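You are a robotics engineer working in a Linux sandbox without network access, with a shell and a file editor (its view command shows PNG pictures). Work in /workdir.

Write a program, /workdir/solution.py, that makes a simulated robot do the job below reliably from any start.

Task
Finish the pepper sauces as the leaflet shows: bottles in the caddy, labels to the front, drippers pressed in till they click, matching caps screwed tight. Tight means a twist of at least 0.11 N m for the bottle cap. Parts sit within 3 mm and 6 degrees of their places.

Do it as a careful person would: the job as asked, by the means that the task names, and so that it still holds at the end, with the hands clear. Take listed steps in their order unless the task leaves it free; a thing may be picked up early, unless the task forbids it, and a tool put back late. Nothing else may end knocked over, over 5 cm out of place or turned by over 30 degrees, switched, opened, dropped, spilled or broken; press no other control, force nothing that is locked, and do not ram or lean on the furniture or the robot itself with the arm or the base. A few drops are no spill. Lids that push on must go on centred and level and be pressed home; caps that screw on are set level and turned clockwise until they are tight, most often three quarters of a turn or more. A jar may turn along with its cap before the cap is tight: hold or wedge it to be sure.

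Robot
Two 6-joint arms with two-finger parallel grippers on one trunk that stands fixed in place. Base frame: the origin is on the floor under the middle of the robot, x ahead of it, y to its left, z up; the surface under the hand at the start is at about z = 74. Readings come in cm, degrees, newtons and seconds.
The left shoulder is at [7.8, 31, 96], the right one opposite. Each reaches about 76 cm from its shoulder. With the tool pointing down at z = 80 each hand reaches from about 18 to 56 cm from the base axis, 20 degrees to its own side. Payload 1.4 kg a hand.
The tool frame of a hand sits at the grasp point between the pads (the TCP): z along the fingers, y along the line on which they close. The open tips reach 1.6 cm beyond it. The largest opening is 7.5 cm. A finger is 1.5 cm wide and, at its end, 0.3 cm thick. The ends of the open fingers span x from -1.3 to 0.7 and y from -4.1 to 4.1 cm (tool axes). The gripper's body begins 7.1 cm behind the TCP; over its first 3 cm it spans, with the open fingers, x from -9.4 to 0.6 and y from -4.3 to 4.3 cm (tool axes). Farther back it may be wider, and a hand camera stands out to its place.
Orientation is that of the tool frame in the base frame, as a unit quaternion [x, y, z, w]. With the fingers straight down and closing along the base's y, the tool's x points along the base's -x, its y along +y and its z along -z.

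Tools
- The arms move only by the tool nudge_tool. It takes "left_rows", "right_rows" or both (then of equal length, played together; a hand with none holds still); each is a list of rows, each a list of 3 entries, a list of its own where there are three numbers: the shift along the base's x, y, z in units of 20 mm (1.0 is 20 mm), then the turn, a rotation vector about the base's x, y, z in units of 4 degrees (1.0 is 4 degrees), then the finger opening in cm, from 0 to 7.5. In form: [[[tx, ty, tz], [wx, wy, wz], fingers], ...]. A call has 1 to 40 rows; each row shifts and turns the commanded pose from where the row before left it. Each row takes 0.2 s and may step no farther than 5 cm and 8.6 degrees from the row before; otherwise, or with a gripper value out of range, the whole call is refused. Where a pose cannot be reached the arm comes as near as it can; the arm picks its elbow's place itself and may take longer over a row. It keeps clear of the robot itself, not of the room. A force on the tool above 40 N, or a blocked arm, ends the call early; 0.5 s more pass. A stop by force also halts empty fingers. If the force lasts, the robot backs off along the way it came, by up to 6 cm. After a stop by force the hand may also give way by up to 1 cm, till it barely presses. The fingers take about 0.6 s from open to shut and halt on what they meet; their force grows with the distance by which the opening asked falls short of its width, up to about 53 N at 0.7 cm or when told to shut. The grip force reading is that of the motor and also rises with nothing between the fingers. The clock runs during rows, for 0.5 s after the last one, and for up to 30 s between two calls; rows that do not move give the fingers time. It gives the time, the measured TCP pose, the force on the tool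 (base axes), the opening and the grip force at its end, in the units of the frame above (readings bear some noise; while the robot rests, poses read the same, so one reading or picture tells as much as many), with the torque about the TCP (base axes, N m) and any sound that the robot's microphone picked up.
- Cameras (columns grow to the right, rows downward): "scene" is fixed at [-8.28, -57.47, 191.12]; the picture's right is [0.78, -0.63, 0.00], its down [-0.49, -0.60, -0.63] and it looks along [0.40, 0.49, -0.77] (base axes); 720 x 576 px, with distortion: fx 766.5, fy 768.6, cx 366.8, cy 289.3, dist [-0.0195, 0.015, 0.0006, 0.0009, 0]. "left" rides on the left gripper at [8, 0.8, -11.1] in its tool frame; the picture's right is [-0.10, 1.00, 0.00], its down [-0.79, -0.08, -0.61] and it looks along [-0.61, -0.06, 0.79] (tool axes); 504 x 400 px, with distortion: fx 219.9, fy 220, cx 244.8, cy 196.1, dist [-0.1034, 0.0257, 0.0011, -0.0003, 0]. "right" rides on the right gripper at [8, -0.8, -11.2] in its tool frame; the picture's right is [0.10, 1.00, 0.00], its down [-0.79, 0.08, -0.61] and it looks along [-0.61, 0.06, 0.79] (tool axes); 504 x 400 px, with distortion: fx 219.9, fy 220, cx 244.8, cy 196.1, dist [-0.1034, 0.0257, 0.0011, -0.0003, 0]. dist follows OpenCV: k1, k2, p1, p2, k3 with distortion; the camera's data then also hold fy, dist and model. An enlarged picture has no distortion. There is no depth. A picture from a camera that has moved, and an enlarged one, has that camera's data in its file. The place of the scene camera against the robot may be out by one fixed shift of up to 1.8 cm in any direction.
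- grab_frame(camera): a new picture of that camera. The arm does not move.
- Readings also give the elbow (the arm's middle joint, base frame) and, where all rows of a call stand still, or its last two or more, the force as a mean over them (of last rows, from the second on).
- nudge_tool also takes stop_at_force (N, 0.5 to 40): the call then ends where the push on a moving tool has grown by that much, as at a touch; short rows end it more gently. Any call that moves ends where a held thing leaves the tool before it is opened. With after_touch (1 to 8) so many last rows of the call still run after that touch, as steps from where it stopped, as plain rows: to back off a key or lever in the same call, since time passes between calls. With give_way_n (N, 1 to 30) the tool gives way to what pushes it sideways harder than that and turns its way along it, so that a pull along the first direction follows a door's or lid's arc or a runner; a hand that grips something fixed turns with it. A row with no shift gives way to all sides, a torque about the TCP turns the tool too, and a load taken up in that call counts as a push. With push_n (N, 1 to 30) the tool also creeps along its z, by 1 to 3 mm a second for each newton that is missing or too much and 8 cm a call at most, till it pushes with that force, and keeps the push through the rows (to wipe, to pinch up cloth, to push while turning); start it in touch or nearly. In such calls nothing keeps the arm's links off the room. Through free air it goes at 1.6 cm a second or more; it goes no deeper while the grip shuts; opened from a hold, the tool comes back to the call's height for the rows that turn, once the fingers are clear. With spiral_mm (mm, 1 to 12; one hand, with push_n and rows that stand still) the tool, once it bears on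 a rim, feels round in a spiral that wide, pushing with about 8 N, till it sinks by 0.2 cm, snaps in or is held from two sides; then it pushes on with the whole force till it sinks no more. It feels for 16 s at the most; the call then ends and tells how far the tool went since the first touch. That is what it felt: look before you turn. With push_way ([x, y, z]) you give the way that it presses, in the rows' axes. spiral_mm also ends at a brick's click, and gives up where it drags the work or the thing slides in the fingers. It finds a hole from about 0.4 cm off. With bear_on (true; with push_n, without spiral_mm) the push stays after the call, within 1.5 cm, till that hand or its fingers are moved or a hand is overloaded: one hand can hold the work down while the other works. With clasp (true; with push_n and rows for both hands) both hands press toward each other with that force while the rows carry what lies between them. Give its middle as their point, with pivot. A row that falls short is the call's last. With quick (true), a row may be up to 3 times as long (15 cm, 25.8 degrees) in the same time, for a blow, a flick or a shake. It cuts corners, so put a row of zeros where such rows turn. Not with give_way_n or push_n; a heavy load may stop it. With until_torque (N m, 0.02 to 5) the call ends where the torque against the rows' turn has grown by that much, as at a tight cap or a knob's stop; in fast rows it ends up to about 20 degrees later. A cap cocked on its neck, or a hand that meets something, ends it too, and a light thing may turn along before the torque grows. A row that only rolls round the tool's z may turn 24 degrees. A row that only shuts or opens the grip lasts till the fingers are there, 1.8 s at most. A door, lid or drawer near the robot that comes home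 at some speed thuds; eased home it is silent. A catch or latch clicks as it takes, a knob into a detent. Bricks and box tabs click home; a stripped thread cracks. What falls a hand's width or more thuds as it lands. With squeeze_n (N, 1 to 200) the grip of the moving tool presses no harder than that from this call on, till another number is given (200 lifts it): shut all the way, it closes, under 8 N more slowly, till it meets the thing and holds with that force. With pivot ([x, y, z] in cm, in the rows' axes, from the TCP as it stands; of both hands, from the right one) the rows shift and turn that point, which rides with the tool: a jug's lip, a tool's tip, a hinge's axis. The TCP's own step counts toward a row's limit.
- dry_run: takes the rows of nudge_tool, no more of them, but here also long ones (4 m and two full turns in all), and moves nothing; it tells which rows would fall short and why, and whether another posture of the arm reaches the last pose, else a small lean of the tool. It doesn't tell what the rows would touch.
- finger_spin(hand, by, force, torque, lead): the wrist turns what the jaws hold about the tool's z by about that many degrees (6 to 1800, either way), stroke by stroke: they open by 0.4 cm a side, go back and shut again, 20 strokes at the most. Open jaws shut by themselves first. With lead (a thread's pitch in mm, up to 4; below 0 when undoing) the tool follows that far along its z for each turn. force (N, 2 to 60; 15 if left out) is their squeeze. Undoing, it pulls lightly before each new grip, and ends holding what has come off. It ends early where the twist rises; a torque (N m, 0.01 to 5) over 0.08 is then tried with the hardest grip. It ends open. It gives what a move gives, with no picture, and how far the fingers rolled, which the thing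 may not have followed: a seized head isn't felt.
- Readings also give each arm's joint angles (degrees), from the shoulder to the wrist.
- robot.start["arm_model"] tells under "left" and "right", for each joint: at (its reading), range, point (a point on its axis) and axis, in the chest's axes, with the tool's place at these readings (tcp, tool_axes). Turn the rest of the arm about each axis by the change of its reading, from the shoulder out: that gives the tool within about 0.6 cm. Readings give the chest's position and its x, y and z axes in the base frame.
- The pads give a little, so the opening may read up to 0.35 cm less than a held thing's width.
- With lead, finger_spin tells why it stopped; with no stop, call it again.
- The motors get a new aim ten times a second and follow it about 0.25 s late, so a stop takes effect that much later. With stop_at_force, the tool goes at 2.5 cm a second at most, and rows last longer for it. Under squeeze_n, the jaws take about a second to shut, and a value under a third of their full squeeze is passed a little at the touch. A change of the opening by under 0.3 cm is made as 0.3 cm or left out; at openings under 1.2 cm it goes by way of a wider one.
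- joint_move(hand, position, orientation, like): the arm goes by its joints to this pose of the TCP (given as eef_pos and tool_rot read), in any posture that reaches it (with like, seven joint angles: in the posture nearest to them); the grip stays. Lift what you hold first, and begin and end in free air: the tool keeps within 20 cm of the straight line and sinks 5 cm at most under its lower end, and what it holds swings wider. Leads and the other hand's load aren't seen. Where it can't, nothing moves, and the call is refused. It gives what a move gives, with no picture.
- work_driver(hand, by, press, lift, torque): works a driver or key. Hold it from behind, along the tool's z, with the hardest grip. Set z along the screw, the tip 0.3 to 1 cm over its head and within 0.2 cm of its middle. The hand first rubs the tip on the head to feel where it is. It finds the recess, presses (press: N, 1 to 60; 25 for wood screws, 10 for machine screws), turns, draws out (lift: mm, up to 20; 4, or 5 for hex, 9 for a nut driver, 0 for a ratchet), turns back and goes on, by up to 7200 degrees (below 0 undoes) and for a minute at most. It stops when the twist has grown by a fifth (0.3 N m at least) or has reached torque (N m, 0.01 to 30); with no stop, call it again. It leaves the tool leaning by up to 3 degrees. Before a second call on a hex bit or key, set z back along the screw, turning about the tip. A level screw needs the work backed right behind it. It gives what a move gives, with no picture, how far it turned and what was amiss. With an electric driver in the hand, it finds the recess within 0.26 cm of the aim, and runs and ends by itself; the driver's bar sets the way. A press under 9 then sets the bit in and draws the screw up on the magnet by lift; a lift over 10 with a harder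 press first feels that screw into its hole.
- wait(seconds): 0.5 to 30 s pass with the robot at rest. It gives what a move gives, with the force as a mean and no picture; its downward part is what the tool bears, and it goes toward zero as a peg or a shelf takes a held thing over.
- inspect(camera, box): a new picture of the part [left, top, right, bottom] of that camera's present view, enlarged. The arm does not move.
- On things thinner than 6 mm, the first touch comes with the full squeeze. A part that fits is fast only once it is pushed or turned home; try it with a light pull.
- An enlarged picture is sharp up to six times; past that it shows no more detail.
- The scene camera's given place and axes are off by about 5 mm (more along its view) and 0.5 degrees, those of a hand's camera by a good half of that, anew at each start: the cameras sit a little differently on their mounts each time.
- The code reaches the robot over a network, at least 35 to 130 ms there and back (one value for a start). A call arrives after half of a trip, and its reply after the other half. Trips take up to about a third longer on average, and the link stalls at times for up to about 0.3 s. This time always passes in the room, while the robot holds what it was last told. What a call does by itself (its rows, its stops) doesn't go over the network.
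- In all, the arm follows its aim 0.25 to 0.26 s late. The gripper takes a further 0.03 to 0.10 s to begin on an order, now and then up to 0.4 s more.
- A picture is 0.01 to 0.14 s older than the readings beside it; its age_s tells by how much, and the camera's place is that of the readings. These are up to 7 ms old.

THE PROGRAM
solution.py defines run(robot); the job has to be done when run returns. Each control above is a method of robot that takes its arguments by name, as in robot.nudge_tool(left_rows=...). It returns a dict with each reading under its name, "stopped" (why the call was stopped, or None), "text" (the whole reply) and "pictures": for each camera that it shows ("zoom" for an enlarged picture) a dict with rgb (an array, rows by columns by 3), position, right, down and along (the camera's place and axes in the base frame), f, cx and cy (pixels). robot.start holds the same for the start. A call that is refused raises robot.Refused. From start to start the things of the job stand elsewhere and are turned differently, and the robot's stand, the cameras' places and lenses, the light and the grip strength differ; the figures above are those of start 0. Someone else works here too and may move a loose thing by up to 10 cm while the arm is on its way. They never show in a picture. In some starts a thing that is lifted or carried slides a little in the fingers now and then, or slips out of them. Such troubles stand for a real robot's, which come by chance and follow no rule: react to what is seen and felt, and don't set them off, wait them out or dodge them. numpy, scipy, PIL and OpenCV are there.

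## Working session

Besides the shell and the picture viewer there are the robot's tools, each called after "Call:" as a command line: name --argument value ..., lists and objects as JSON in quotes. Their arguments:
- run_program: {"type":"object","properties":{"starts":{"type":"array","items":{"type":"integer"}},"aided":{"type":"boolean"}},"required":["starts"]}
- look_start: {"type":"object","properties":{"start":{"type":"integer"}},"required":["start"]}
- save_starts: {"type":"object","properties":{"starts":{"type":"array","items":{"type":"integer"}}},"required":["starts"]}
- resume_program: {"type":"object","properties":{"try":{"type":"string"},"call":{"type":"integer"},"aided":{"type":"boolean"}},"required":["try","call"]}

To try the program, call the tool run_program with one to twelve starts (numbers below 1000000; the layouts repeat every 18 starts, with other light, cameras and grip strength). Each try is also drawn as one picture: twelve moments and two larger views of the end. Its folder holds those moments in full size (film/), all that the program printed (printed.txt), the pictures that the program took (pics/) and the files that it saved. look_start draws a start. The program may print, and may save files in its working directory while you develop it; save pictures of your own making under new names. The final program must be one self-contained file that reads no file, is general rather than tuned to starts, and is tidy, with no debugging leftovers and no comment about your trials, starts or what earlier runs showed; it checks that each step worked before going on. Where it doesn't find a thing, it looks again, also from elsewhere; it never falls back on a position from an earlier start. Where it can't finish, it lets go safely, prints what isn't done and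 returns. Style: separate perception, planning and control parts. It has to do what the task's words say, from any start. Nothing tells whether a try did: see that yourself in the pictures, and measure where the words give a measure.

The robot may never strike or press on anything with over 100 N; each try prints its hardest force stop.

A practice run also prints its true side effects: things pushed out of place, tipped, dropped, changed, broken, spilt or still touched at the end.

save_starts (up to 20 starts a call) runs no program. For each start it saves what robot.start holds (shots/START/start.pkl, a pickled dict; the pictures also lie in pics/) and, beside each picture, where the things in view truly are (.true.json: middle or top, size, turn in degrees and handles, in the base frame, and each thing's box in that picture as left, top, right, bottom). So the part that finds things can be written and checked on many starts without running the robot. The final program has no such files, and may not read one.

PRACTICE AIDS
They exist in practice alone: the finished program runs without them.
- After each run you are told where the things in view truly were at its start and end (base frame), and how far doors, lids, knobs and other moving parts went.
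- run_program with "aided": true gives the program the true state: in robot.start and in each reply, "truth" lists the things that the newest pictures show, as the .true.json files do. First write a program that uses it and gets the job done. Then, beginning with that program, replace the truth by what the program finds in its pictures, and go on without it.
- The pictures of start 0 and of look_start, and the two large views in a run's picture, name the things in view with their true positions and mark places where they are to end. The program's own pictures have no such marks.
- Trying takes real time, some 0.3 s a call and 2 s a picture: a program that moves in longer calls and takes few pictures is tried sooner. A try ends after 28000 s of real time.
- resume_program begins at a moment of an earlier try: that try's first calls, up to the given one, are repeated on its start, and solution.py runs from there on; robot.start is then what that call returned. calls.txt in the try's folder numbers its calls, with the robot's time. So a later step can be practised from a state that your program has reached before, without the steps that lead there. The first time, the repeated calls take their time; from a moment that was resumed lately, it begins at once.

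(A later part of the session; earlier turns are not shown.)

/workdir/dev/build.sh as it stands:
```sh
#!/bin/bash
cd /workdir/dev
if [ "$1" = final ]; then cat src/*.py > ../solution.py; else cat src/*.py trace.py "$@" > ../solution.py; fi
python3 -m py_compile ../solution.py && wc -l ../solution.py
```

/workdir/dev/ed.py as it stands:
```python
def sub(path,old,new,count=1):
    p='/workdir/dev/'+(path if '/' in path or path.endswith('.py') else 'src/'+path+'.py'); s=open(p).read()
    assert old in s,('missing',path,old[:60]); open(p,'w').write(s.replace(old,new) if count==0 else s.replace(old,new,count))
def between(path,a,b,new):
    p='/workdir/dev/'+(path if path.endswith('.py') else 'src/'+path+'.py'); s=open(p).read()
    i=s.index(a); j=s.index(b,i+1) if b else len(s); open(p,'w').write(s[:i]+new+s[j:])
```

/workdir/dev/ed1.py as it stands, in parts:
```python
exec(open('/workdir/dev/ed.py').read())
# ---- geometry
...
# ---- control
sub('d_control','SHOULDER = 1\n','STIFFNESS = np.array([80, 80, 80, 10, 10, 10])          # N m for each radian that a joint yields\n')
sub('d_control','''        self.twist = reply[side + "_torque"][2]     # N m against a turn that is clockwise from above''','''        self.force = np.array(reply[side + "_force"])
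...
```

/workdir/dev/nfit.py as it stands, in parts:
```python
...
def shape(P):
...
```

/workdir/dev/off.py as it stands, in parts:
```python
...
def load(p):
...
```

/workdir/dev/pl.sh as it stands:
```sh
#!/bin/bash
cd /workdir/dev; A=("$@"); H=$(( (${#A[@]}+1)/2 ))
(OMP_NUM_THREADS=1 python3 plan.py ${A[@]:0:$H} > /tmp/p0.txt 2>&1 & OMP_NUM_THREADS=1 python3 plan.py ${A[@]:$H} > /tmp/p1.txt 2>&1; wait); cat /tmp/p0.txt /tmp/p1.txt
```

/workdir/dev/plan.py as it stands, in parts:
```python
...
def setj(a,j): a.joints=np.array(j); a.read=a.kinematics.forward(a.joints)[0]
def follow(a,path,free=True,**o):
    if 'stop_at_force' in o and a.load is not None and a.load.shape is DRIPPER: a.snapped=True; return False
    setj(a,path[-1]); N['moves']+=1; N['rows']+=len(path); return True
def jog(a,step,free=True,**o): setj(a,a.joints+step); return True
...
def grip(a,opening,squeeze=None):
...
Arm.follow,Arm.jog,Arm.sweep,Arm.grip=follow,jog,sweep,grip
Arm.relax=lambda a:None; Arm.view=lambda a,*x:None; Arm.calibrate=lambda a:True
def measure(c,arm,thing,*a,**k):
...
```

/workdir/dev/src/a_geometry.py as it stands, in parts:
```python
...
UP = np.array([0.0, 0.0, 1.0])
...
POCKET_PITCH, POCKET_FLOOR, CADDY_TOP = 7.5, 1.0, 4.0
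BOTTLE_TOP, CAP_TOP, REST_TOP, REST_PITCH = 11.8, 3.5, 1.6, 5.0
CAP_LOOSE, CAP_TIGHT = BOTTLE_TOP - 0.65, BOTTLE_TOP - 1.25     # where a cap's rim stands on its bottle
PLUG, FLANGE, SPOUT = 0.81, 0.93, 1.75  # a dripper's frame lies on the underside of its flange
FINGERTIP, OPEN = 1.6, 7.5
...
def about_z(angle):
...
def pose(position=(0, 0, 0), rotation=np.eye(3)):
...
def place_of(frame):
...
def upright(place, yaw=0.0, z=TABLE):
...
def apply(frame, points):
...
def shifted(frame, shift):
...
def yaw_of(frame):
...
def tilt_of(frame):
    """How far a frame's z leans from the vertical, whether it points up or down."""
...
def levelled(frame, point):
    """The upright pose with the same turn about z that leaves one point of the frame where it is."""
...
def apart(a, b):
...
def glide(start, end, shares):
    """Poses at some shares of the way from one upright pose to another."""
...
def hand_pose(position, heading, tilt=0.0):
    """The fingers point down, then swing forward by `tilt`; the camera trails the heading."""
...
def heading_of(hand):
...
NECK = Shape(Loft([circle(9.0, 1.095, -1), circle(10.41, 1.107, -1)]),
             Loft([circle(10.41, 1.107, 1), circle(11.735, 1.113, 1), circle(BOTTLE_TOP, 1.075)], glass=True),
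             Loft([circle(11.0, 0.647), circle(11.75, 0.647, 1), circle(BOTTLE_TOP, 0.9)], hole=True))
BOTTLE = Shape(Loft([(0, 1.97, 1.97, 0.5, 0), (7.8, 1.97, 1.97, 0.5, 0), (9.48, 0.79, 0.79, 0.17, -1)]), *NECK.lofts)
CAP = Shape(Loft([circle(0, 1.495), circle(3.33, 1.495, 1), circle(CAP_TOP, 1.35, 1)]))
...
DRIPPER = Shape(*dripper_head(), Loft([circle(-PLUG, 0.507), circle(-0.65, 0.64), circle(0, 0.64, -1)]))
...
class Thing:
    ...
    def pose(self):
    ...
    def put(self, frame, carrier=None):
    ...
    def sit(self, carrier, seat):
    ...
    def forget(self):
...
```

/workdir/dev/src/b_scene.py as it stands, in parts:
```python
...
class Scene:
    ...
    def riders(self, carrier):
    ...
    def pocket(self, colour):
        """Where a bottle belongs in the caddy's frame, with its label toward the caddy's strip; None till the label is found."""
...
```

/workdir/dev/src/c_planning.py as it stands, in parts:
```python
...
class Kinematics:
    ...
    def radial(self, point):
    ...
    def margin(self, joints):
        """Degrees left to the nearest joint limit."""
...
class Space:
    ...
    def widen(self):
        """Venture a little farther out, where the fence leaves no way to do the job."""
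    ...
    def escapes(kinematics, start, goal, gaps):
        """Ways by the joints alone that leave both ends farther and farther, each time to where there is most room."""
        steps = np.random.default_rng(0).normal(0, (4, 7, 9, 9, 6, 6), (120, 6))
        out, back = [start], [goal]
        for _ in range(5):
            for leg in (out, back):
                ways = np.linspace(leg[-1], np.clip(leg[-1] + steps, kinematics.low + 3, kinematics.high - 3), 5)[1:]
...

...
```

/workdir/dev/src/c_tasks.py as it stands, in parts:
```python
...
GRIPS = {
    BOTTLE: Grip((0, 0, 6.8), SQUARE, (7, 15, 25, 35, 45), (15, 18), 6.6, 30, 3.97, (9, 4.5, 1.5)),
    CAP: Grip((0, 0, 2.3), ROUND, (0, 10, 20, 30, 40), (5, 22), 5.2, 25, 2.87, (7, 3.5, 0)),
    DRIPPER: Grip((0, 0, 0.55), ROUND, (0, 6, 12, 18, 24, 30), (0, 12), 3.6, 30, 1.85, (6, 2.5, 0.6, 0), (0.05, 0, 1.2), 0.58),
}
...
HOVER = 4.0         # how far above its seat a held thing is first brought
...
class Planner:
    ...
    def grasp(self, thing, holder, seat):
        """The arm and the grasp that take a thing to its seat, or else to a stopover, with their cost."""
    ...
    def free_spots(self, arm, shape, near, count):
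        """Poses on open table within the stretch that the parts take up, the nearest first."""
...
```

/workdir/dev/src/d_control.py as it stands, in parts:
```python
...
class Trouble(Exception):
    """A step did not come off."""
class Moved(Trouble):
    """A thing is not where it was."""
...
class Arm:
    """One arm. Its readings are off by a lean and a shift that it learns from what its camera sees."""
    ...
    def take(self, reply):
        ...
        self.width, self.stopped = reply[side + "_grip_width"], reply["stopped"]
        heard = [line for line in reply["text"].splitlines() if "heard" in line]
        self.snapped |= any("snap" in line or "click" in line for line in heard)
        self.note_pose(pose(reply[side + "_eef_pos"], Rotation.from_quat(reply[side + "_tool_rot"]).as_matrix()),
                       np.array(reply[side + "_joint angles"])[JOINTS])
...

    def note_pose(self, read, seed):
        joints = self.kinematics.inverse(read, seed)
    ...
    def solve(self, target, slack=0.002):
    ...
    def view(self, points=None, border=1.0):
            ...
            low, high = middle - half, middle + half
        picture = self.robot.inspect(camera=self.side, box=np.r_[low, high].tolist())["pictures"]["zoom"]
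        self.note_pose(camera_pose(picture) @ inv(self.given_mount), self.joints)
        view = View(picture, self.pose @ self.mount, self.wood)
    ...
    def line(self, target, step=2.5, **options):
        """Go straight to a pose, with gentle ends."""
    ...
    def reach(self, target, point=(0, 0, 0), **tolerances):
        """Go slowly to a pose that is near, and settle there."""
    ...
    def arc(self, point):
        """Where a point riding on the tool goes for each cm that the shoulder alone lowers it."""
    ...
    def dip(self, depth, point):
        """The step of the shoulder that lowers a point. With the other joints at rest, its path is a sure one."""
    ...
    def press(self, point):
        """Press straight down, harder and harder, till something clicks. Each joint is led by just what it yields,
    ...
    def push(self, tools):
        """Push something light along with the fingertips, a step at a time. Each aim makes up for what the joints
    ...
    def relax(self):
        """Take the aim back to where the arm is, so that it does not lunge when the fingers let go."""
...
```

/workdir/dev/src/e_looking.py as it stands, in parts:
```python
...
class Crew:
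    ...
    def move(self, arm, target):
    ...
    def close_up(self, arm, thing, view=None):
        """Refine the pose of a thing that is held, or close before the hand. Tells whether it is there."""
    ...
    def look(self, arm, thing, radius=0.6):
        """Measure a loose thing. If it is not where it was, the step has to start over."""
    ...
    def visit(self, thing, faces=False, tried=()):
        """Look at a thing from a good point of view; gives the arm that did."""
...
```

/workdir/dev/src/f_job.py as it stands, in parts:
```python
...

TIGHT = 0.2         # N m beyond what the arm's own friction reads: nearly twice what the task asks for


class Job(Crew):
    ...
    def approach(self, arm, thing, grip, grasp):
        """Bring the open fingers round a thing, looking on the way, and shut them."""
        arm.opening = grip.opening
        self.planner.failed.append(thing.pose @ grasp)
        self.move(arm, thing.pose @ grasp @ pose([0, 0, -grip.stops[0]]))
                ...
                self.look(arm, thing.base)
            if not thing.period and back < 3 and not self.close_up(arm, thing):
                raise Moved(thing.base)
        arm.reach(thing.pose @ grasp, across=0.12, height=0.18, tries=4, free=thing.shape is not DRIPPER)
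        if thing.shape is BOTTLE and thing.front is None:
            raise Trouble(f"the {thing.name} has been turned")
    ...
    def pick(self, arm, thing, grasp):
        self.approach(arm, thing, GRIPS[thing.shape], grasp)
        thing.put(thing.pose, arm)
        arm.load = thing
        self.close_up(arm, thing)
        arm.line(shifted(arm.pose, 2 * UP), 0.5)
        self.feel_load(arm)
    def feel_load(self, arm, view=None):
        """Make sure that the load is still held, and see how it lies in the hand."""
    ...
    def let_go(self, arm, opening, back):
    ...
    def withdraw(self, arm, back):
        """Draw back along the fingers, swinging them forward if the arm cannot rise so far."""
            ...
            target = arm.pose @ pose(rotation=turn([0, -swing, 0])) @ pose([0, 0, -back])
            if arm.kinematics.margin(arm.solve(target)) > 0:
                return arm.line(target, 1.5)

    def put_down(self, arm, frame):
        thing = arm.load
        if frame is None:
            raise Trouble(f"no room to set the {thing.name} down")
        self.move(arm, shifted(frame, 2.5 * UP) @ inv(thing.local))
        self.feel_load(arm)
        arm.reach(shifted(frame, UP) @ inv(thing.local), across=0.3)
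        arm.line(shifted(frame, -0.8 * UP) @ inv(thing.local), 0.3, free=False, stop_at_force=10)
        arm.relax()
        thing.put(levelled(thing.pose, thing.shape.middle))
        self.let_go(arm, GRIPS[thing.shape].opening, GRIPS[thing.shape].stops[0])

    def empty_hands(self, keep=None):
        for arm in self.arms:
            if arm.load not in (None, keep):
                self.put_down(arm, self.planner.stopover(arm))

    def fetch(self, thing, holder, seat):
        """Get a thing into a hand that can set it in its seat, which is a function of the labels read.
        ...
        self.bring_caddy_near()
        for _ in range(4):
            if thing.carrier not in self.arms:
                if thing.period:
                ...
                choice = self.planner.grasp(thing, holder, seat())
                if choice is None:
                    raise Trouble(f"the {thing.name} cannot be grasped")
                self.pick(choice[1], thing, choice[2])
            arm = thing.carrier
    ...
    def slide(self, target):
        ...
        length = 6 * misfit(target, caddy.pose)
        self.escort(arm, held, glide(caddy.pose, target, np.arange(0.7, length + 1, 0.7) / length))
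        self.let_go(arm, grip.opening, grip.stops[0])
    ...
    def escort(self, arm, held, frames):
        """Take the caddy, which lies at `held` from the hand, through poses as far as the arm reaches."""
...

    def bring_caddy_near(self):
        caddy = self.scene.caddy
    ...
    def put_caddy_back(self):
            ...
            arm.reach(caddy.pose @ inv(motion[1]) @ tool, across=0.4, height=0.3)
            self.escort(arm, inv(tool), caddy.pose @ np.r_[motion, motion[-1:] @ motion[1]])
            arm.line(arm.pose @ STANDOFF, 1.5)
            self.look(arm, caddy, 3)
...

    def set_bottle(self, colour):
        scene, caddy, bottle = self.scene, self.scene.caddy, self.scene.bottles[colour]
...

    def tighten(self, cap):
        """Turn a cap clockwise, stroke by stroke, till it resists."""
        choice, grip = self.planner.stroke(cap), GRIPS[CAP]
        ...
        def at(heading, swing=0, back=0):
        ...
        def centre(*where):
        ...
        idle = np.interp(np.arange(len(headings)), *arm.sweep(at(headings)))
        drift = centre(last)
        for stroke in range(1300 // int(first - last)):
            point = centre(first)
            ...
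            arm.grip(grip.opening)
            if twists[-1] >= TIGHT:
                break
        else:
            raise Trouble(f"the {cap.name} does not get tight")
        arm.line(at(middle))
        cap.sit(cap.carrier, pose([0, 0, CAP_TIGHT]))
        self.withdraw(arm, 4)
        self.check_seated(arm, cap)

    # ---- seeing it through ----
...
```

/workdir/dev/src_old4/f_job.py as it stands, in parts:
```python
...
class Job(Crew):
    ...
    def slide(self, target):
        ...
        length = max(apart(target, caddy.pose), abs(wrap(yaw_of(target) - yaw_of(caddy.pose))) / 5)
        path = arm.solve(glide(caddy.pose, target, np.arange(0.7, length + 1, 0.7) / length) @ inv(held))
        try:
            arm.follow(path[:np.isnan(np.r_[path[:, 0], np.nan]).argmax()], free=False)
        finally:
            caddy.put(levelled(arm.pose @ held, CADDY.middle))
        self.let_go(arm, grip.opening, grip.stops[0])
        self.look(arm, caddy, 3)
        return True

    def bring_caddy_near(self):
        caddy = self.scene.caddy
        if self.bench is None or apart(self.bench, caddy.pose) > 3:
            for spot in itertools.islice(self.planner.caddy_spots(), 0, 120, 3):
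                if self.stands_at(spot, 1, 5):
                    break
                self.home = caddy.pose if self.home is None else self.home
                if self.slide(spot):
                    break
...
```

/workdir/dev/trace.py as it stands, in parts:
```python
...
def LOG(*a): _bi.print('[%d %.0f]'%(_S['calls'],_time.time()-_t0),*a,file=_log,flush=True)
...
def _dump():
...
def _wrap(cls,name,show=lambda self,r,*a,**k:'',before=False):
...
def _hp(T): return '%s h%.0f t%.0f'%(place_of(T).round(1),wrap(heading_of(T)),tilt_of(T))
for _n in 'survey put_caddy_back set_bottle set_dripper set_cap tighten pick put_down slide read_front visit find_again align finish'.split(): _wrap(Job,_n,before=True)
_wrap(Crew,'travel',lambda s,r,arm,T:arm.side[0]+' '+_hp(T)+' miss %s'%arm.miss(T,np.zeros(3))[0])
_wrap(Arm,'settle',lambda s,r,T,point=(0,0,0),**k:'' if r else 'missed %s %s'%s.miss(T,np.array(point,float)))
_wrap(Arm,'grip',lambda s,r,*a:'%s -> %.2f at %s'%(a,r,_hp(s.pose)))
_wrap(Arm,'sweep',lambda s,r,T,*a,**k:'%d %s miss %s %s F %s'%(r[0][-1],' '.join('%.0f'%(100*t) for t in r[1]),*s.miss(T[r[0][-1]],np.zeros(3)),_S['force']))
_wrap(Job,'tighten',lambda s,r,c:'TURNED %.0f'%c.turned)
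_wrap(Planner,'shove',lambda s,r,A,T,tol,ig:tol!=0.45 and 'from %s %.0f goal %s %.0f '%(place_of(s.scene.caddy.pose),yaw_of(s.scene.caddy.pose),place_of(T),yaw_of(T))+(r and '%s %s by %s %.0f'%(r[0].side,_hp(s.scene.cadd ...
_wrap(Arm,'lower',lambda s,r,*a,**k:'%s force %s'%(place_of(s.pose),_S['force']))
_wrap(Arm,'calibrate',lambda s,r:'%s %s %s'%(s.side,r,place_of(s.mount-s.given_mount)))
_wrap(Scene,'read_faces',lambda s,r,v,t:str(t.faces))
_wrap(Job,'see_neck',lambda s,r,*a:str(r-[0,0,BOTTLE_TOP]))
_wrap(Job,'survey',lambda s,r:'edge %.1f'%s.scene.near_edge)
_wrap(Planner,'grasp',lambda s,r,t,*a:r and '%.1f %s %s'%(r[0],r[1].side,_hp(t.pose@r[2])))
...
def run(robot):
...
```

```bash
cd /workdir/dev; cat > ed2.py <<'EOF'
exec(open('/workdir/dev/ed.py').read())
sub('d_control','''        heard = [line for line in reply["text"].splitlines() if "heard" in line]
        self.snapped |= any("snap" in line or "click" in line for line in heard)
''','''        self.listen(reply)
''')
sub('d_control','''    def note_pose(self''','''    def listen(self, reply):
        heard = [line for line in reply["text"].splitlines() if "heard" in line]
        self.snapped |= any("snap" in line or "click" in line for line in heard)

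    def note_pose(self''')
sub('d_control','''        picture = self.robot.inspect(camera=self.side, box=np.r_[low, high].tolist())["pictures"]["zoom"]
''','''        reply = self.robot.inspect(camera=self.side, box=np.r_[low, high].tolist())
        picture = reply["pictures"]["zoom"]
        self.listen(reply)
''')
sub('f_job','''TIGHT = 0.2         # N m beyond what the arm's own friction reads: nearly twice what the task asks for
''','''TIGHT = 0.2         # N m beyond what the arm's own friction reads: nearly twice what the task asks for
COCKED, RUN_IN = 200, 630       # a cap that resists before the first of these turns is cocked; by the second it is due to
''')
sub('f_job','''        arm.opening = grip.opening
        self.planner.failed.append''','''        arm.opening, faced = grip.opening, thing.shape is BOTTLE and thing.front is not None
        self.planner.failed.append''')
sub('f_job','if thing.shape is BOTTLE and thing.front is None:','if faced and thing.front is None:')
sub('f_job','''        self.close_up(arm, thing)
        arm.line(shifted(arm.pose, 2 * UP), 0.5)''','''        arm.line(shifted(arm.pose, 2 * UP), 0.5)''')
sub('f_job','''            if arm.kinematics.margin(arm.solve(target)) > 0:
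                return arm.line(target, 1.5)''','''            if arm.kinematics.margin(arm.solve(target)) > 0:
                break
        arm.line(target, 1.5)''')
between('f_job','    def put_down(','    def empty_hands(','''    def put_down(self, arm, frame):
        """Stand the load on the table; with no pose for that, lay it on a free spot as it is held."""
        thing = arm.load
        if frame is None:
            spot = place_of(self.planner.free_spots(arm, thing.shape, thing.pose, 1)[0])
            self.move(arm, hand_pose(spot + 10 * UP, arm.kinematics.radial(spot), 15))
            arm.line(shifted(arm.pose, -10 * UP), 0.4, free=False, stop_at_force=10)
            thing.forget()
        else:
            self.move(arm, shifted(frame, 2.5 * UP) @ inv(thing.local))
            self.feel_load(arm)
            arm.reach(shifted(frame, UP) @ inv(thing.local), across=0.3)
            arm.line(shifted(frame, -0.8 * UP) @ inv(thing.local), 0.3, free=False, stop_at_force=10)
            arm.relax()
            thing.put(levelled(thing.pose, thing.shape.middle))
        self.let_go(arm, GRIPS[thing.shape].opening, GRIPS[thing.shape].stops[0])

''')
sub('f_job','''                if choice is None:
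                    raise Trouble(f"the {thing.name} cannot be grasped")''','''                if choice is None:
                    self.space.widen()
                    raise Trouble(f"the {thing.name} cannot be grasped")''')
sub('f_job','        for _ in range(4):\n            if thing.carrier not in self.arms:','        for _ in range(5):\n            if thing.carrier not in self.arms:')
between('f_job','''        self.escort(arm, held, glide(''','    def bring_caddy_near','''        path = arm.solve(glide(caddy.pose, target, np.arange(0.7, length + 1, 0.7) / length) @ inv(held))
        with self.escorting(arm, held):
            arm.follow([arm.joints, *path[~np.isnan(path.cumsum(0)[:, 0])]], free=False)
        self.let_go(arm, grip.opening, grip.stops[0])
        self.look(arm, caddy, 3)
        return True

    @contextlib.contextmanager
    def escorting(self, arm, held):
        """However the moves within end, the caddy has gone along, lying at `held` from the hand."""
        try:
            yield
        finally:
            frame = arm.pose @ held
            self.scene.caddy.put(upright(place_of(frame), yaw_of(frame), self.scene.caddy.pose[2, 3]))

''')
sub('f_job','''            self.escort(arm, inv(tool), caddy.pose @ np.r_[motion, motion[-1:] @ motion[1]])
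''','''            with self.escorting(arm, inv(tool)):
                arm.push(caddy.pose @ motion @ tool)
            arm.relax()
''')
between('f_job','    def set_bottle(','    def tighten(','''    def see_seat(self, arm, holder):
        """Measure the held thing and what is to take it; a bottle's neck in the same picture."""
        thing = arm.load
        if holder is self.scene.caddy:
            self.feel_load(arm)
            self.look(arm, holder)
        else:
            view = arm.view(np.vstack([apply(holder.pose, NECK.corners), apply(thing.pose, thing.shape.corners)]), 0.5)
            self.feel_load(arm, view)
            if not self.close_up(arm, holder, view):
                raise Moved(self.scene.caddy)

    def hover(self, arm, holder, entry, height, across):
        """Bring the held thing to where the shoulder alone will lower it to `entry`, a pose on the holder.
        Tells whether a picture then bears that out."""
        thing = arm.load

        def aim():
            point = apply(thing.local, thing.shape.bottom)
            return shifted(holder.pose @ entry, -arm.arc(point) * height) @ inv(thing.local), point

        way = arm.arc(aim()[1])
        arm.reach(*aim(), across=across, height=0.3, tries=10, way=way)
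        self.see_seat(arm, holder)
        miss = arm.miss(*aim())
        return norm(miss[:2] + way[:2] * miss[2]) < 0.12

    @staticmethod
    def has_entered(thing, holder, entry):
        return (thing.pose - holder.pose @ entry)[2, 3] < -0.35 and apart(thing.pose, holder.pose @ entry) < 0.8

    def insert(self, arm, holder, entry, depth, heights):
        """Lower the held thing to `depth` below `entry`, the pose on the holder at which it goes in, hovering at
        some heights first. A camera is least sure of distance, so if it catches it is tried nearer and farther."""
        thing = arm.load
        self.move(arm, shifted(holder.pose @ entry, (heights[0] + 0.7) * UP) @ inv(thing.local))
        self.look(arm, self.scene.caddy, 3)
        self.hover(arm, holder, entry, heights[0], 0.25)
        self.hover(arm, holder, entry, heights[1], 0.12)
        ahead = about_z(heading_of(arm.pose) - yaw_of(holder.pose))[:, 0]
        for nudge in (0, 0, -0.15, 0.15):
            any(self.hover(arm, holder, shifted(entry, nudge * ahead), heights[2], 0.07) for _ in range(3))
            point = apply(thing.local, thing.shape.bottom)
            arm.sink((thing.pose - holder.pose @ entry)[2, 3] + depth, point)
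            arm.relax()
            self.see_seat(arm, holder)
            if arm.snapped or self.has_entered(thing, holder, entry):
                return
            arm.jog(arm.dip(-0.6, point))
        raise Trouble(f"the {thing.name} does not go into its place")

    def check_seated(self, thing, arm):
        """Make sure by sight, if need be from elsewhere, that a part sits where it belongs."""
        tried = []
        for _ in range(3):
            if arm is None or tried:
                arm = self.visit(thing, tried=tried)
            view = arm.view(apply(thing.pose, thing.shape.corners), 2.5)
            tried.append(view.eye)
            if thing.shape is not BOTTLE:
                self.close_up(arm, thing.carrier, view)
            if self.close_up(arm, thing, view) and abs((thing.local - thing.seat)[2, 3]) < 0.9:
                return
        raise Trouble(f"the {thing.name} does not sit in its place")

    def set_bottle(self, colour):
        caddy, bottle, arm = self.scene.caddy, self.scene.bottles[colour], None
        if bottle.carrier is not caddy:
            arm, seat = self.fetch(bottle, caddy, lambda: self.scene.pocket(colour))
            self.insert(arm, caddy, shifted(seat, (CADDY_TOP - POCKET_FLOOR) * UP), 1.1, (1.6, 1.0, 0.6))
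            arm.line(shifted(caddy.pose @ seat, -1.2 * UP) @ inv(bottle.local), 0.4, free=False, stop_at_force=10)
            self.feel_load(arm)
            if (bottle.pose - caddy.pose @ seat)[2, 3] > 0.9:
                raise Trouble(f"the {bottle.name} sticks in its pocket")
            bottle.sit(caddy, seat)
            self.let_go(arm, 5.4, 8)
            self.look(arm, caddy)
        self.check_seated(bottle, arm)

    def set_dripper(self, colour):
        scene, bottle, seat, arm = self.scene, self.scene.bottles[colour], pose(BOTTLE_TOP * UP), None
        begun = scene.riders(bottle) + [thing for thing in scene.drippers if thing.carrier in self.arms]
        spare = [thing for thing in scene.drippers if thing.known and thing.carrier in (scene.rest, None)]
        if not begun + spare:
            raise Trouble("no dripper is left")
        dripper = begun[0] if begun else min(spare, key=lambda thing: (self.planner.grasp(thing, bottle, seat) or [np.inf])[0])
        if dripper.carrier is not bottle:
            arm, seat = self.fetch(dripper, bottle, lambda: seat)
            try:
                self.insert(arm, bottle, shifted(seat, PLUG * UP), PLUG, (1.8, 0.9, 0.45))
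                if not arm.press(place_of(dripper.local)):
                    raise Trouble("the dripper did not click")
            finally:
                if arm.snapped:     # pulling at it now would lift the bottle
                    dripper.sit(bottle, seat)
                    self.let_go(arm, GRIPS[DRIPPER].opening, 4)
        self.check_seated(dripper, arm)

    def set_cap(self, colour):
        bottle, cap = self.scene.bottles[colour], self.scene.caps[colour]
        if cap.carrier is not bottle:
            arm, seat = self.fetch(cap, bottle, lambda: pose(CAP_LOOSE * UP))
            depth = BOTTLE_TOP + FLANGE - CAP_LOOSE
            try:
                self.insert(arm, bottle, shifted(seat, depth * UP), depth, (1.9, 1.15, 0.5))
            finally:
                if self.has_entered(cap, bottle, shifted(seat, depth * UP)):    # its thread may have caught
                    cap.sit(bottle, seat)
                    self.let_go(arm, GRIPS[CAP].opening, 4)
        self.check_seated(cap, self.tighten(cap))

''')
sub('f_job','''        """Turn a cap clockwise, stroke by stroke, till it resists."""''','''        """Turn a cap clockwise, stroke by stroke, till it resists. Gives the arm that did."""''')
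sub('f_job','''        drift = centre(last)
''','''        drift, resisted = centre(last), 0
''')
sub('f_job','''            if twists[-1] >= TIGHT:
                break
        else:
            raise Trouble(f"the {cap.name} does not get tight")
        arm.line(at(middle))
        cap.sit(cap.carrier, pose([0, 0, CAP_TIGHT]))
        self.withdraw(arm, 4)
        self.check_seated(arm, cap)
''','''            resisted = resisted + 1 if twists[-1] >= TIGHT else 0
            if resisted > (cap.turned < RUN_IN):
                break
        arm.line(at(middle))
        self.withdraw(arm, 4)
        if not resisted or cap.turned < COCKED:
            raise Trouble(f"the {cap.name} " + ("sits cocked" if resisted else "does not get tight"))
        cap.sit(cap.carrier, pose(CAP_TIGHT * UP))
        return arm
''')
sub('f_job','''        thing.put(thing.pose, arm)
        arm.load = thing
''','''        thing.put(thing.pose, arm)
        arm.load, arm.snapped = thing, False
''')
sub('f_job','if arm.snapped or self.has_entered(thing, holder, entry):','if self.has_entered(thing, holder, entry) or (arm.snapped and thing.shape is DRIPPER):')
# tracing
sub('trace.py',"arm.miss(T,np.zeros(3))[0])","arm.miss(T,np.zeros(3))[:3])")
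sub('trace.py',"'missed %s %s'%s.miss(T,np.array(point,float))","'missed %s'%s.miss(T,np.array(point,float))")
sub('trace.py',"miss %s %s F %s'%(r[0][-1],' '.join('%.0f'%(100*t) for t in r[1]),*s.miss(","miss %s F %s'%(r[0][-1],' '.join('%.0f'%(100*t) for t in r[1]),s.miss(")
sub('trace.py',"find_again align finish","find_again insert check_seated finish")
sub('trace.py',"_wrap(Arm,'lower',lambda s,r,*a,**k:'%s force %s'%(place_of(s.pose),_S['force']))","""_sk=Arm.sink
def _sink(s,d,p):
    z=s.pose[2,3]; c=_S['calls']; _sk(s,d,p); LOG('    SINK %s want %.2f got %.2f calls %d F %s'%(s.load.name,d,z-s.pose[2,3],_S['calls']-c,s.force))
Arm.sink=_sink
_pr=Arm.press
def _press(s,p):
    T=s.pose; c=_S['calls']; r=_pr(s,p); LOG('    PRESS',r,'calls',_S['calls']-c,'F',s.force,'moved',-s.miss(T,p),'t%.0f'%tilt_of(T)); return r
Arm.press=_press
_wrap(Arm,'push',lambda s,r,T:'miss %s F %s'%(s.miss(T[-1],FINGERTIP*UP),s.force))
_hv=Job.hover
def _hover(s,arm,holder,entry,h,a):
    c=_S['calls']; r=_hv(s,arm,holder,entry,h,a); th=arm.load; d=apply(th.pose,th.shape.bottom)-apply(holder.pose@entry,th.shape.bottom); w=arm.arc(apply(th.local,th.shape.bottom))
    LOG('    HOVER %s h%.2f %s calls %d at entry %s z %.2f tilt %.1f'%(th.name,h,r,_S['calls']-c,((d+w*d[2])@about_z(heading_of(arm.pose)))[:2],d[2],tilt_of(th.pose))); return r
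Job.hover=_hover
_he=Job.has_entered
def _ent(th,holder,entry):
    r=_he(th,holder,entry); LOG('    ENTERED',th.name,r,place_of(th.pose-holder.pose@entry),'tilt %.1f'%tilt_of(th.pose))
    if not r: _dump()
    return r
Job.has_entered=staticmethod(_ent)""")
sub('trace.py',"_wrap(Job,'see_neck',lambda s,r,*a:str(r-[0,0,BOTTLE_TOP]))\n","")
# offline logic test
sub('plan.py',"""    if 'stop_at_force' in o and a.load is not None and a.load.shape is DRIPPER: a.snapped=True; return False
""","")
sub('plan.py',"Arm.relax=lambda a:None; Arm.view=lambda a,*x:None;","""def press(a,p): a.snapped=True; return True
def sink(a,d,p):
    for _ in range(4): setj(a,a.joints+a.dip(d/4,p))
Arm.press,Arm.sink=press,sink; Arm.push=lambda a,T:a.run(T)
class V: eye=np.zeros(3)
Arm.relax=lambda a:None; Arm.view=lambda a,*x:V;""")
EOF
python3 ed2.py && ./build.sh && time ./pl.sh 0 1 2 3 4 5 6 7 8 9 10 11 12 13 14 15 16 17 | cut -c1-330
```

```text
2157 ../solution.py
0 OK 15s s44.1|Lc t20 w-30 r55|SLIDE>43,3,-83 s5.0|Lrb t15 w50 r33|Lyb t25 w-5 r50|Lgb t25 w9 r56|Rd t24|Rd t0|Rd t12|Rgc t20 w-85 r46|l132t0|Ryc t20 w-26 r50|l132t10|Rrc t40 w-12 r63|r132t10|PUSHl15>0.50 []
1 OK 16s s19.4|Rc t20 w-18 r56|SLIDE>41,-6,-77 s0.7|Lyb t15 w41 r43|Lrb t25 w23 r48|Lgb t25 w-45 r55|Rd t0*3|Rrc t10 w29 r49|r132t0|Rgc t30 w-43 r58|l132t0|Ryc t40 w2 r62|r132t0|PUSHr15>0.07 []
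2 OK 17s s6.1|Lc t20 w40 r44|SLIDE>44,0,-72 s3.4|Rrb t25 w54 r52|Lyb t15 w-17 r31|Lgb t15 w-6 r49|Ld t18|Rd t0|Rd t12|Rgc t20 w-84 r33|l132t0|Rrc t30 w-10 r51|r132t10|Ryc t40 w4 r54|r132t10 []
3 OK 18s s6.7|Lc t20 w44 r37|SLIDE>40,5,-66 s2.9|Lrb t15 w-64 r28|Lyb t7 w-72 r37|Lgb t15 w-102 r43|Ld t18|Rd t12|Rd t0|Rrc t10 w48 r43|r132t10|Rgc t30 w-2 r46|l132t0|Ryc t30 w-0 r49|l132t0 []
4 OK 20s s0.2|Lyb t15 w96 r17|Lrb t15 w-32 r37|Lgb t25 w-69 r37|Ld t12|Rd t0*2|Rrc t0 w-107 r31|r132t0|Rgc t10 w-95 r32|l132t0|Ryc t30 w-13 r38|l132t0 []
5 OK 20s s35.0|Rc t20 w-52 r51|SLIDE>41,-3,-67 s0.3|Lyb t15 w21 r46|Rrb t45 w-56 r60|Lgb t25 w-54 r52|Ld t12|Rd t0*2|Rgc t10 w-98 r38|l132t0|Rrc t10 w-76 r50|r132t0|Ryc t30 w-8 r57|r132t0|PUSHl15>0.08 []
6 OK 21s s1.6|Lrb t15 w36 r24|Lyb t7 w-64 r32|Lgb t25 w-28 r45|Rd t18|Rd t0*2|Ryc t10 w81 r28|l132t0|Rrc t10 w-94 r33|r132t10|Rgc t30 w6 r35|l132t0 []
7 OK 17s s24.6|Lc t20 w-25 r53|SLIDE>41,1,62 s5.7|Lrb t15 w64 r36|Lgb t25 w13 r50|Lyb t15 w-13 r51|Rd t0|Ld t24|Rd t12|Rgc t10 w-97 r50|r132t0|Ryc t20 w-8 r54|l132t10|Rrc t30 w-11 r55|l132t0|PUSHl12>0.42 []
8 OK 19s s17.5|Rc t20 w-43 r51|SLIDE>43,-7,-71 s1.3|Rrb t15 w-25 r51|Lyb t15 w-15 r50|DOWN|Lyb t15 w87 r36|Lgb t15 w16 r52|Rd t0*3|Rgc t10 w-79 r45|r132t10|Ryc t10 w8 r51|r132t0|Rrc t30 w-1 r61|r132t0|PUSHl12>0.41 []
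9 OK 15s s4.0|Rrb t15 w-59 r43|Lgb t15 w37 r39|Lyb t25 w-41 r49|Rd t0*2|Rd t12|Ryc t10 w6 r41|r132t10|Rgc t10 w-86 r42|r132t10|Rrc t30 w5 r48|r132t10 []
10 OK 17s s3.1|Lrb t15 w-4 r34|Lyb t15 w-7 r36|Lgb t15 w-45 r45|Rd t0|Rd t18|Rd t0|Ryc t10 w-68 r40|l132t0|Rgc t20 w-87 r41|l132t0|Rrc t30 w-8 r51|r132t0 []
11 FAIL 7 4s s21.3|Rc t20 w-63 r53|SLIDE>41,-9,-104 s1.3|Rrb t15 w-20 r47|Lyb t15 w-36 r38|DOWN|Lgb t15 w56 r45|Lyb t15 w8 r35|DOWN|PUSHl11>0.22 ['the left arm has no clear way']
12 OK 20s s12.0|Lc t20 w10 r53|SLIDE>42,-7,-77 s1.0|Rrb t15 w-15 r48|Lgb t15 w-72 r44|Lyb t15 w70 r44|Rd t0*3|Ryc t10 w-8 r36|r132t0|Rgc t10 w-4 r40|l132t10|Rrc t10 w96 r44|r132t0|PUSHl8>0.58 []
13 OK 17s s4.3|Lc t20 w20 r41|SLIDE>39,-0,-95 s1.8|Lrb t15 w-60 r27|Lyb t7 w30 r39|Lgb t15 w-44 r40|Rd t0|Rd t18|Rd t0|Rgc t20 w-28 r38|l132t0|Rrc t10 w-97 r47|r132t0|Ryc t40 w19 r54|r132t0 []
14 OK 18s s14.8|Lc t20 w59 r43|SLIDE>40,3,-56 s1.4|Lrb t15 w-77 r33|Lyb t15 w-33 r35|Lgb t15 w-8 r53|Rd t12*2|Rd t0|Ryc t10 w-10 r53|l132t0|Rgc t20 w-68 r53|l132t0|Rrc t40 w-4 r64|r132t10|PUSHl11>0.17 []
15 OK 22s s4.1|Lgb t15 w-70 r28|Lrb t15 w-47 r36|Lyb t15 w-7 r39|Ld t0*3|Rgc t20 w-95 r34|l132t0|Lrc t20 w-31 r56|l132t10|Lyc t10 w-16 r49|l132t0 []
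16 OK 22s s0.0|Lrb t15 w-56 r23|Lyb t15 w15 r38|DOWN|Lyb t15 w92 r29|Lgb t7 w-116 r41|Rd t0*3|Rrc t10 w-93 r32|r132t0|Rgc t30 w-1 r45|l132t0|Ryc t30 w-11 r46|r132t0 []
17 OK 19s s5.3|Lc t20 w67 r50|SLIDE>44,-5,-72 s1.4|Rrb t25 w32 r56|Lyb t15 w33 r33|DOWN|Lyb t15 w31 r31|Lgb t15 w-59 r51|Rd t0*2|Rd t12|Ryc t10 w-28 r44|r132t10|Rrc t10 w-106 r49|r132t0|Rgc t30 w-4 r52|l132t10 []
real	2m43.489s
user	5m12.626s
sys	0m2.563s
```

```bash
cd /workdir/dev; ls; wc -l src/*.py; cat build.sh; cat pl.sh; cat plan.py
```

```text
al.py
all.py
an10.py
an11.py
an12.py
an13.py
an14.py
an2.py
an3.py
an4.py
an5.py
an6.py
an7.py
an8.py
an9.py
build.sh
cad.pkl
cal.py
capon.py
col.py
d114.py
dbg.py
dfit.py
dfit2.py
dr.py
dsel.pkl
dz.py
e1.py
e10.py
e11.py
e12.py
e13.py
e14.py
e15.py
e16.py
e17.py
e2.py
e3.py
e4.py
e5.py
e6.py
e7.py
e8.py
e9.py
ed.py
ed1.py
ed2.py
edge.pkl
exp_press.py
exp_push.py
exp_spiral.py
fing.py
fit0.py
g1.py
g2.py
geo.py
kin.py
lay.pkl
lay.py
lg.sh
mini.py
mos.py
nfit.py
nsel.pkl
off.py
pl.sh
plan.py
plat.py
reach.py
rel.py
res.py
src
src_old1
src_old2
src_old3
src_old4
src_old5
src_old6
stats.py
t1.py
t_me.py
trace.py
xlib.py
   282 src/a_geometry.py
   309 src/b_perception.py
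   166 src/b_scene.py
   182 src/c_planning.py
   219 src/c_tasks.py
   310 src/d_control.py
   169 src/e_looking.py
   401 src/f_job.py
  2038 total
#!/bin/bash
cd /workdir/dev
if [ "$1" = final ]; then cat src/*.py > ../solution.py; else cat src/*.py trace.py "$@" > ../solution.py; fi
python3 -m py_compile ../solution.py && wc -l ../solution.py
#!/bin/bash
cd /workdir/dev; A=("$@"); H=$(( (${#A[@]}+1)/2 ))
(OMP_NUM_THREADS=1 python3 plan.py ${A[@]:0:$H} > /tmp/p0.txt 2>&1 & OMP_NUM_THREADS=1 python3 plan.py ${A[@]:$H} > /tmp/p1.txt 2>&1; wait); cat /tmp/p0.txt /tmp/p1.txt
# offline: run the job's logic with a perfect arm and perfect perception
import sys,time
exec(open('/workdir/dev/off.py').read())
LAY=pickle.load(open('/workdir/dev/lay.pkl','rb'))
EDGE=pickle.load(open('/workdir/dev/edge.pkl','rb'))
LAY[11].append(dict(name='bottle cap',centre=[45,-32,75.7],yaw=0))
class Ref(Exception): pass
class Rob:
    Refused=Ref
    def __init__(s,n): s.start=pickle.load(open('/workdir/shots/%d/start.pkl'%n,'rb'))
def setj(a,j): a.joints=np.array(j); a.read=a.kinematics.forward(a.joints)[0]
def follow(a,path,free=True,**o):
    setj(a,path[-1]); N['moves']+=1; N['rows']+=len(path); return True
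def jog(a,step,free=True,**o): setj(a,a.joints+step); return True
def sweep(a,tools,idle=None,limit=np.inf):
    a.run(tools); tight=False
    if idle is not None: N['turn']+=4*len(tools); tight=N['turn']>720
    if tight: N['turn']=0
    return [len(tools)-1],[0.3*tight]
def grip(a,opening,squeeze=None):
    a.opening=a.width=float(opening)
    if opening==0: a.width=N['want']
    return a.width
Arm.follow,Arm.jog,Arm.sweep,Arm.grip=follow,jog,sweep,grip
def press(a,p): a.snapped=True; return True
def sink(a,d,p):
    for _ in range(4): setj(a,a.joints+a.dip(d/4,p))
Arm.press,Arm.sink=press,sink; Arm.push=lambda a,T:a.run(T)
class V: eye=np.zeros(3)
Arm.relax=lambda a:None; Arm.view=lambda a,*x:V; Arm.calibrate=lambda a:True
def measure(c,arm,thing,*a,**k):
    for r in c.scene.things:
        if r.seated and r.base is thing: r.local=r.seat
    return True
Crew.measure=measure; Crew.close_up=lambda *a,**k:True
def wrapf(cls,name,pre=None,post=None):
    f=getattr(cls,name)
    def g(s,*a,**k):
        if pre: pre(s,*a,**k)
        r=f(s,*a,**k)
        if post: post(s,r,*a,**k)
        return r
    setattr(cls,name,g)
def pre_app(s,arm,thing,grip,grasp):
    N['want']=grip.width; T=thing.pose@grasp
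    N['log'].append('%s%s t%.0f w%.0f r%.0f'%(arm.side[0].upper(),''.join(w[0] for w in thing.name.split()),tilt_of(T),arm.kinematics.twist(T),arm.kinematics.distance(place_of(T))) if thing.shape is not DRIPPER else arm.side[0].upper()+'d t%.0f'%tilt_of(T))
wrapf(Job,'approach',pre_app)
wrapf(Job,'put_down',lambda s,*a:N['log'].append('DOWN'))
wrapf(Job,'slide',None,lambda s,r,T:N['log'].append('SLIDE>%.0f,%.0f,%.0f s%.1f'%(*place_of(T)[:2],yaw_of(T),s.planner.strain(T)) if r else '-'))
def post_st(s,r,cap): N['want']=2.9; N['log'].append(r and '%s%.0ft%d'%(r[0].side[0],r[2][0]-r[2][-1],r[1]) or 'NOSTROKE')
wrapf(Planner,'stroke',None,post_st)
wrapf(Planner,'shove',None,lambda s,r,A,T,tol,ig:tol==0.45 or N['log'].append(r and 'PUSH%s%d>%.2f'%(r[0].side[0],len(r[3]),misfit(s.scene.caddy.pose@r[3][-1],T)) or 'NOPUSH'))
def survey(c):
    sc=c.scene; L=N['lay']; g=lambda n:[t for t in L if n in t['name']]
    P=lambda t:upright(t['centre'],t['yaw'])
    sc.caddy.put(P(g('caddy')[0])); sc.caddy.faces[0]=1
    for col,t in zip(COLOURS,g('sauce bottle')): sc.bottles[col].put(P(t)); sc.bottles[col].faces[0]=1
    for col,t in zip(COLOURS,g('cap')): sc.caps[col].put(P(t))
    d=[t for t in L if t['name']=='dripper']; sc.rest.put(upright(np.mean([t['centre'] for t in d],0),d[0]['yaw']))
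    N['log'].append('s%.1f'%c.planner.strain(sc.caddy.pose)); sc.near_edge=min(min(apply(t.pose,t.shape.foot)[:,0].min() for t in sc.loose())-1,EDGE[n%18]+3)
    c.space.fence()
    for a in c.arms: c.travel(a,a.parking)
Crew.survey=survey
def lay(n):
    import copy
    L=copy.deepcopy(LAY[n%18])
    if n>=18:
        r=np.random.default_rng(n); b=[t for t in L if 'sauce bottle' in t['name']]
        cs=[t['centre'] for t in b]
        for t,k in zip(b,r.permutation(3)): t['yaw']=r.uniform(-180,180); t['centre']=cs[k]
    return L
for n in map(int,sys.argv[1:]):
    N=dict(moves=0,rows=0,turn=0,log=[],lay=lay(n)); t0=time.time(); msgs=[]
    _p=print; print=lambda *a:msgs.append(str(a[-1]))
    try: und=Job(Rob(n%18)).do()
    except Exception as e: und=[1]; msgs.append(repr(e))
    print=_p
    print(n,'OK' if not und else 'FAIL %d'%len(und),'%.0fs'%(time.time()-t0),'|'.join(k if c==1 else '%s*%d'%(k,c) for k,c in((k,len(list(g))) for k,g in itertools.groupby(N['log']))),sorted(set(msgs)),flush=True)
```

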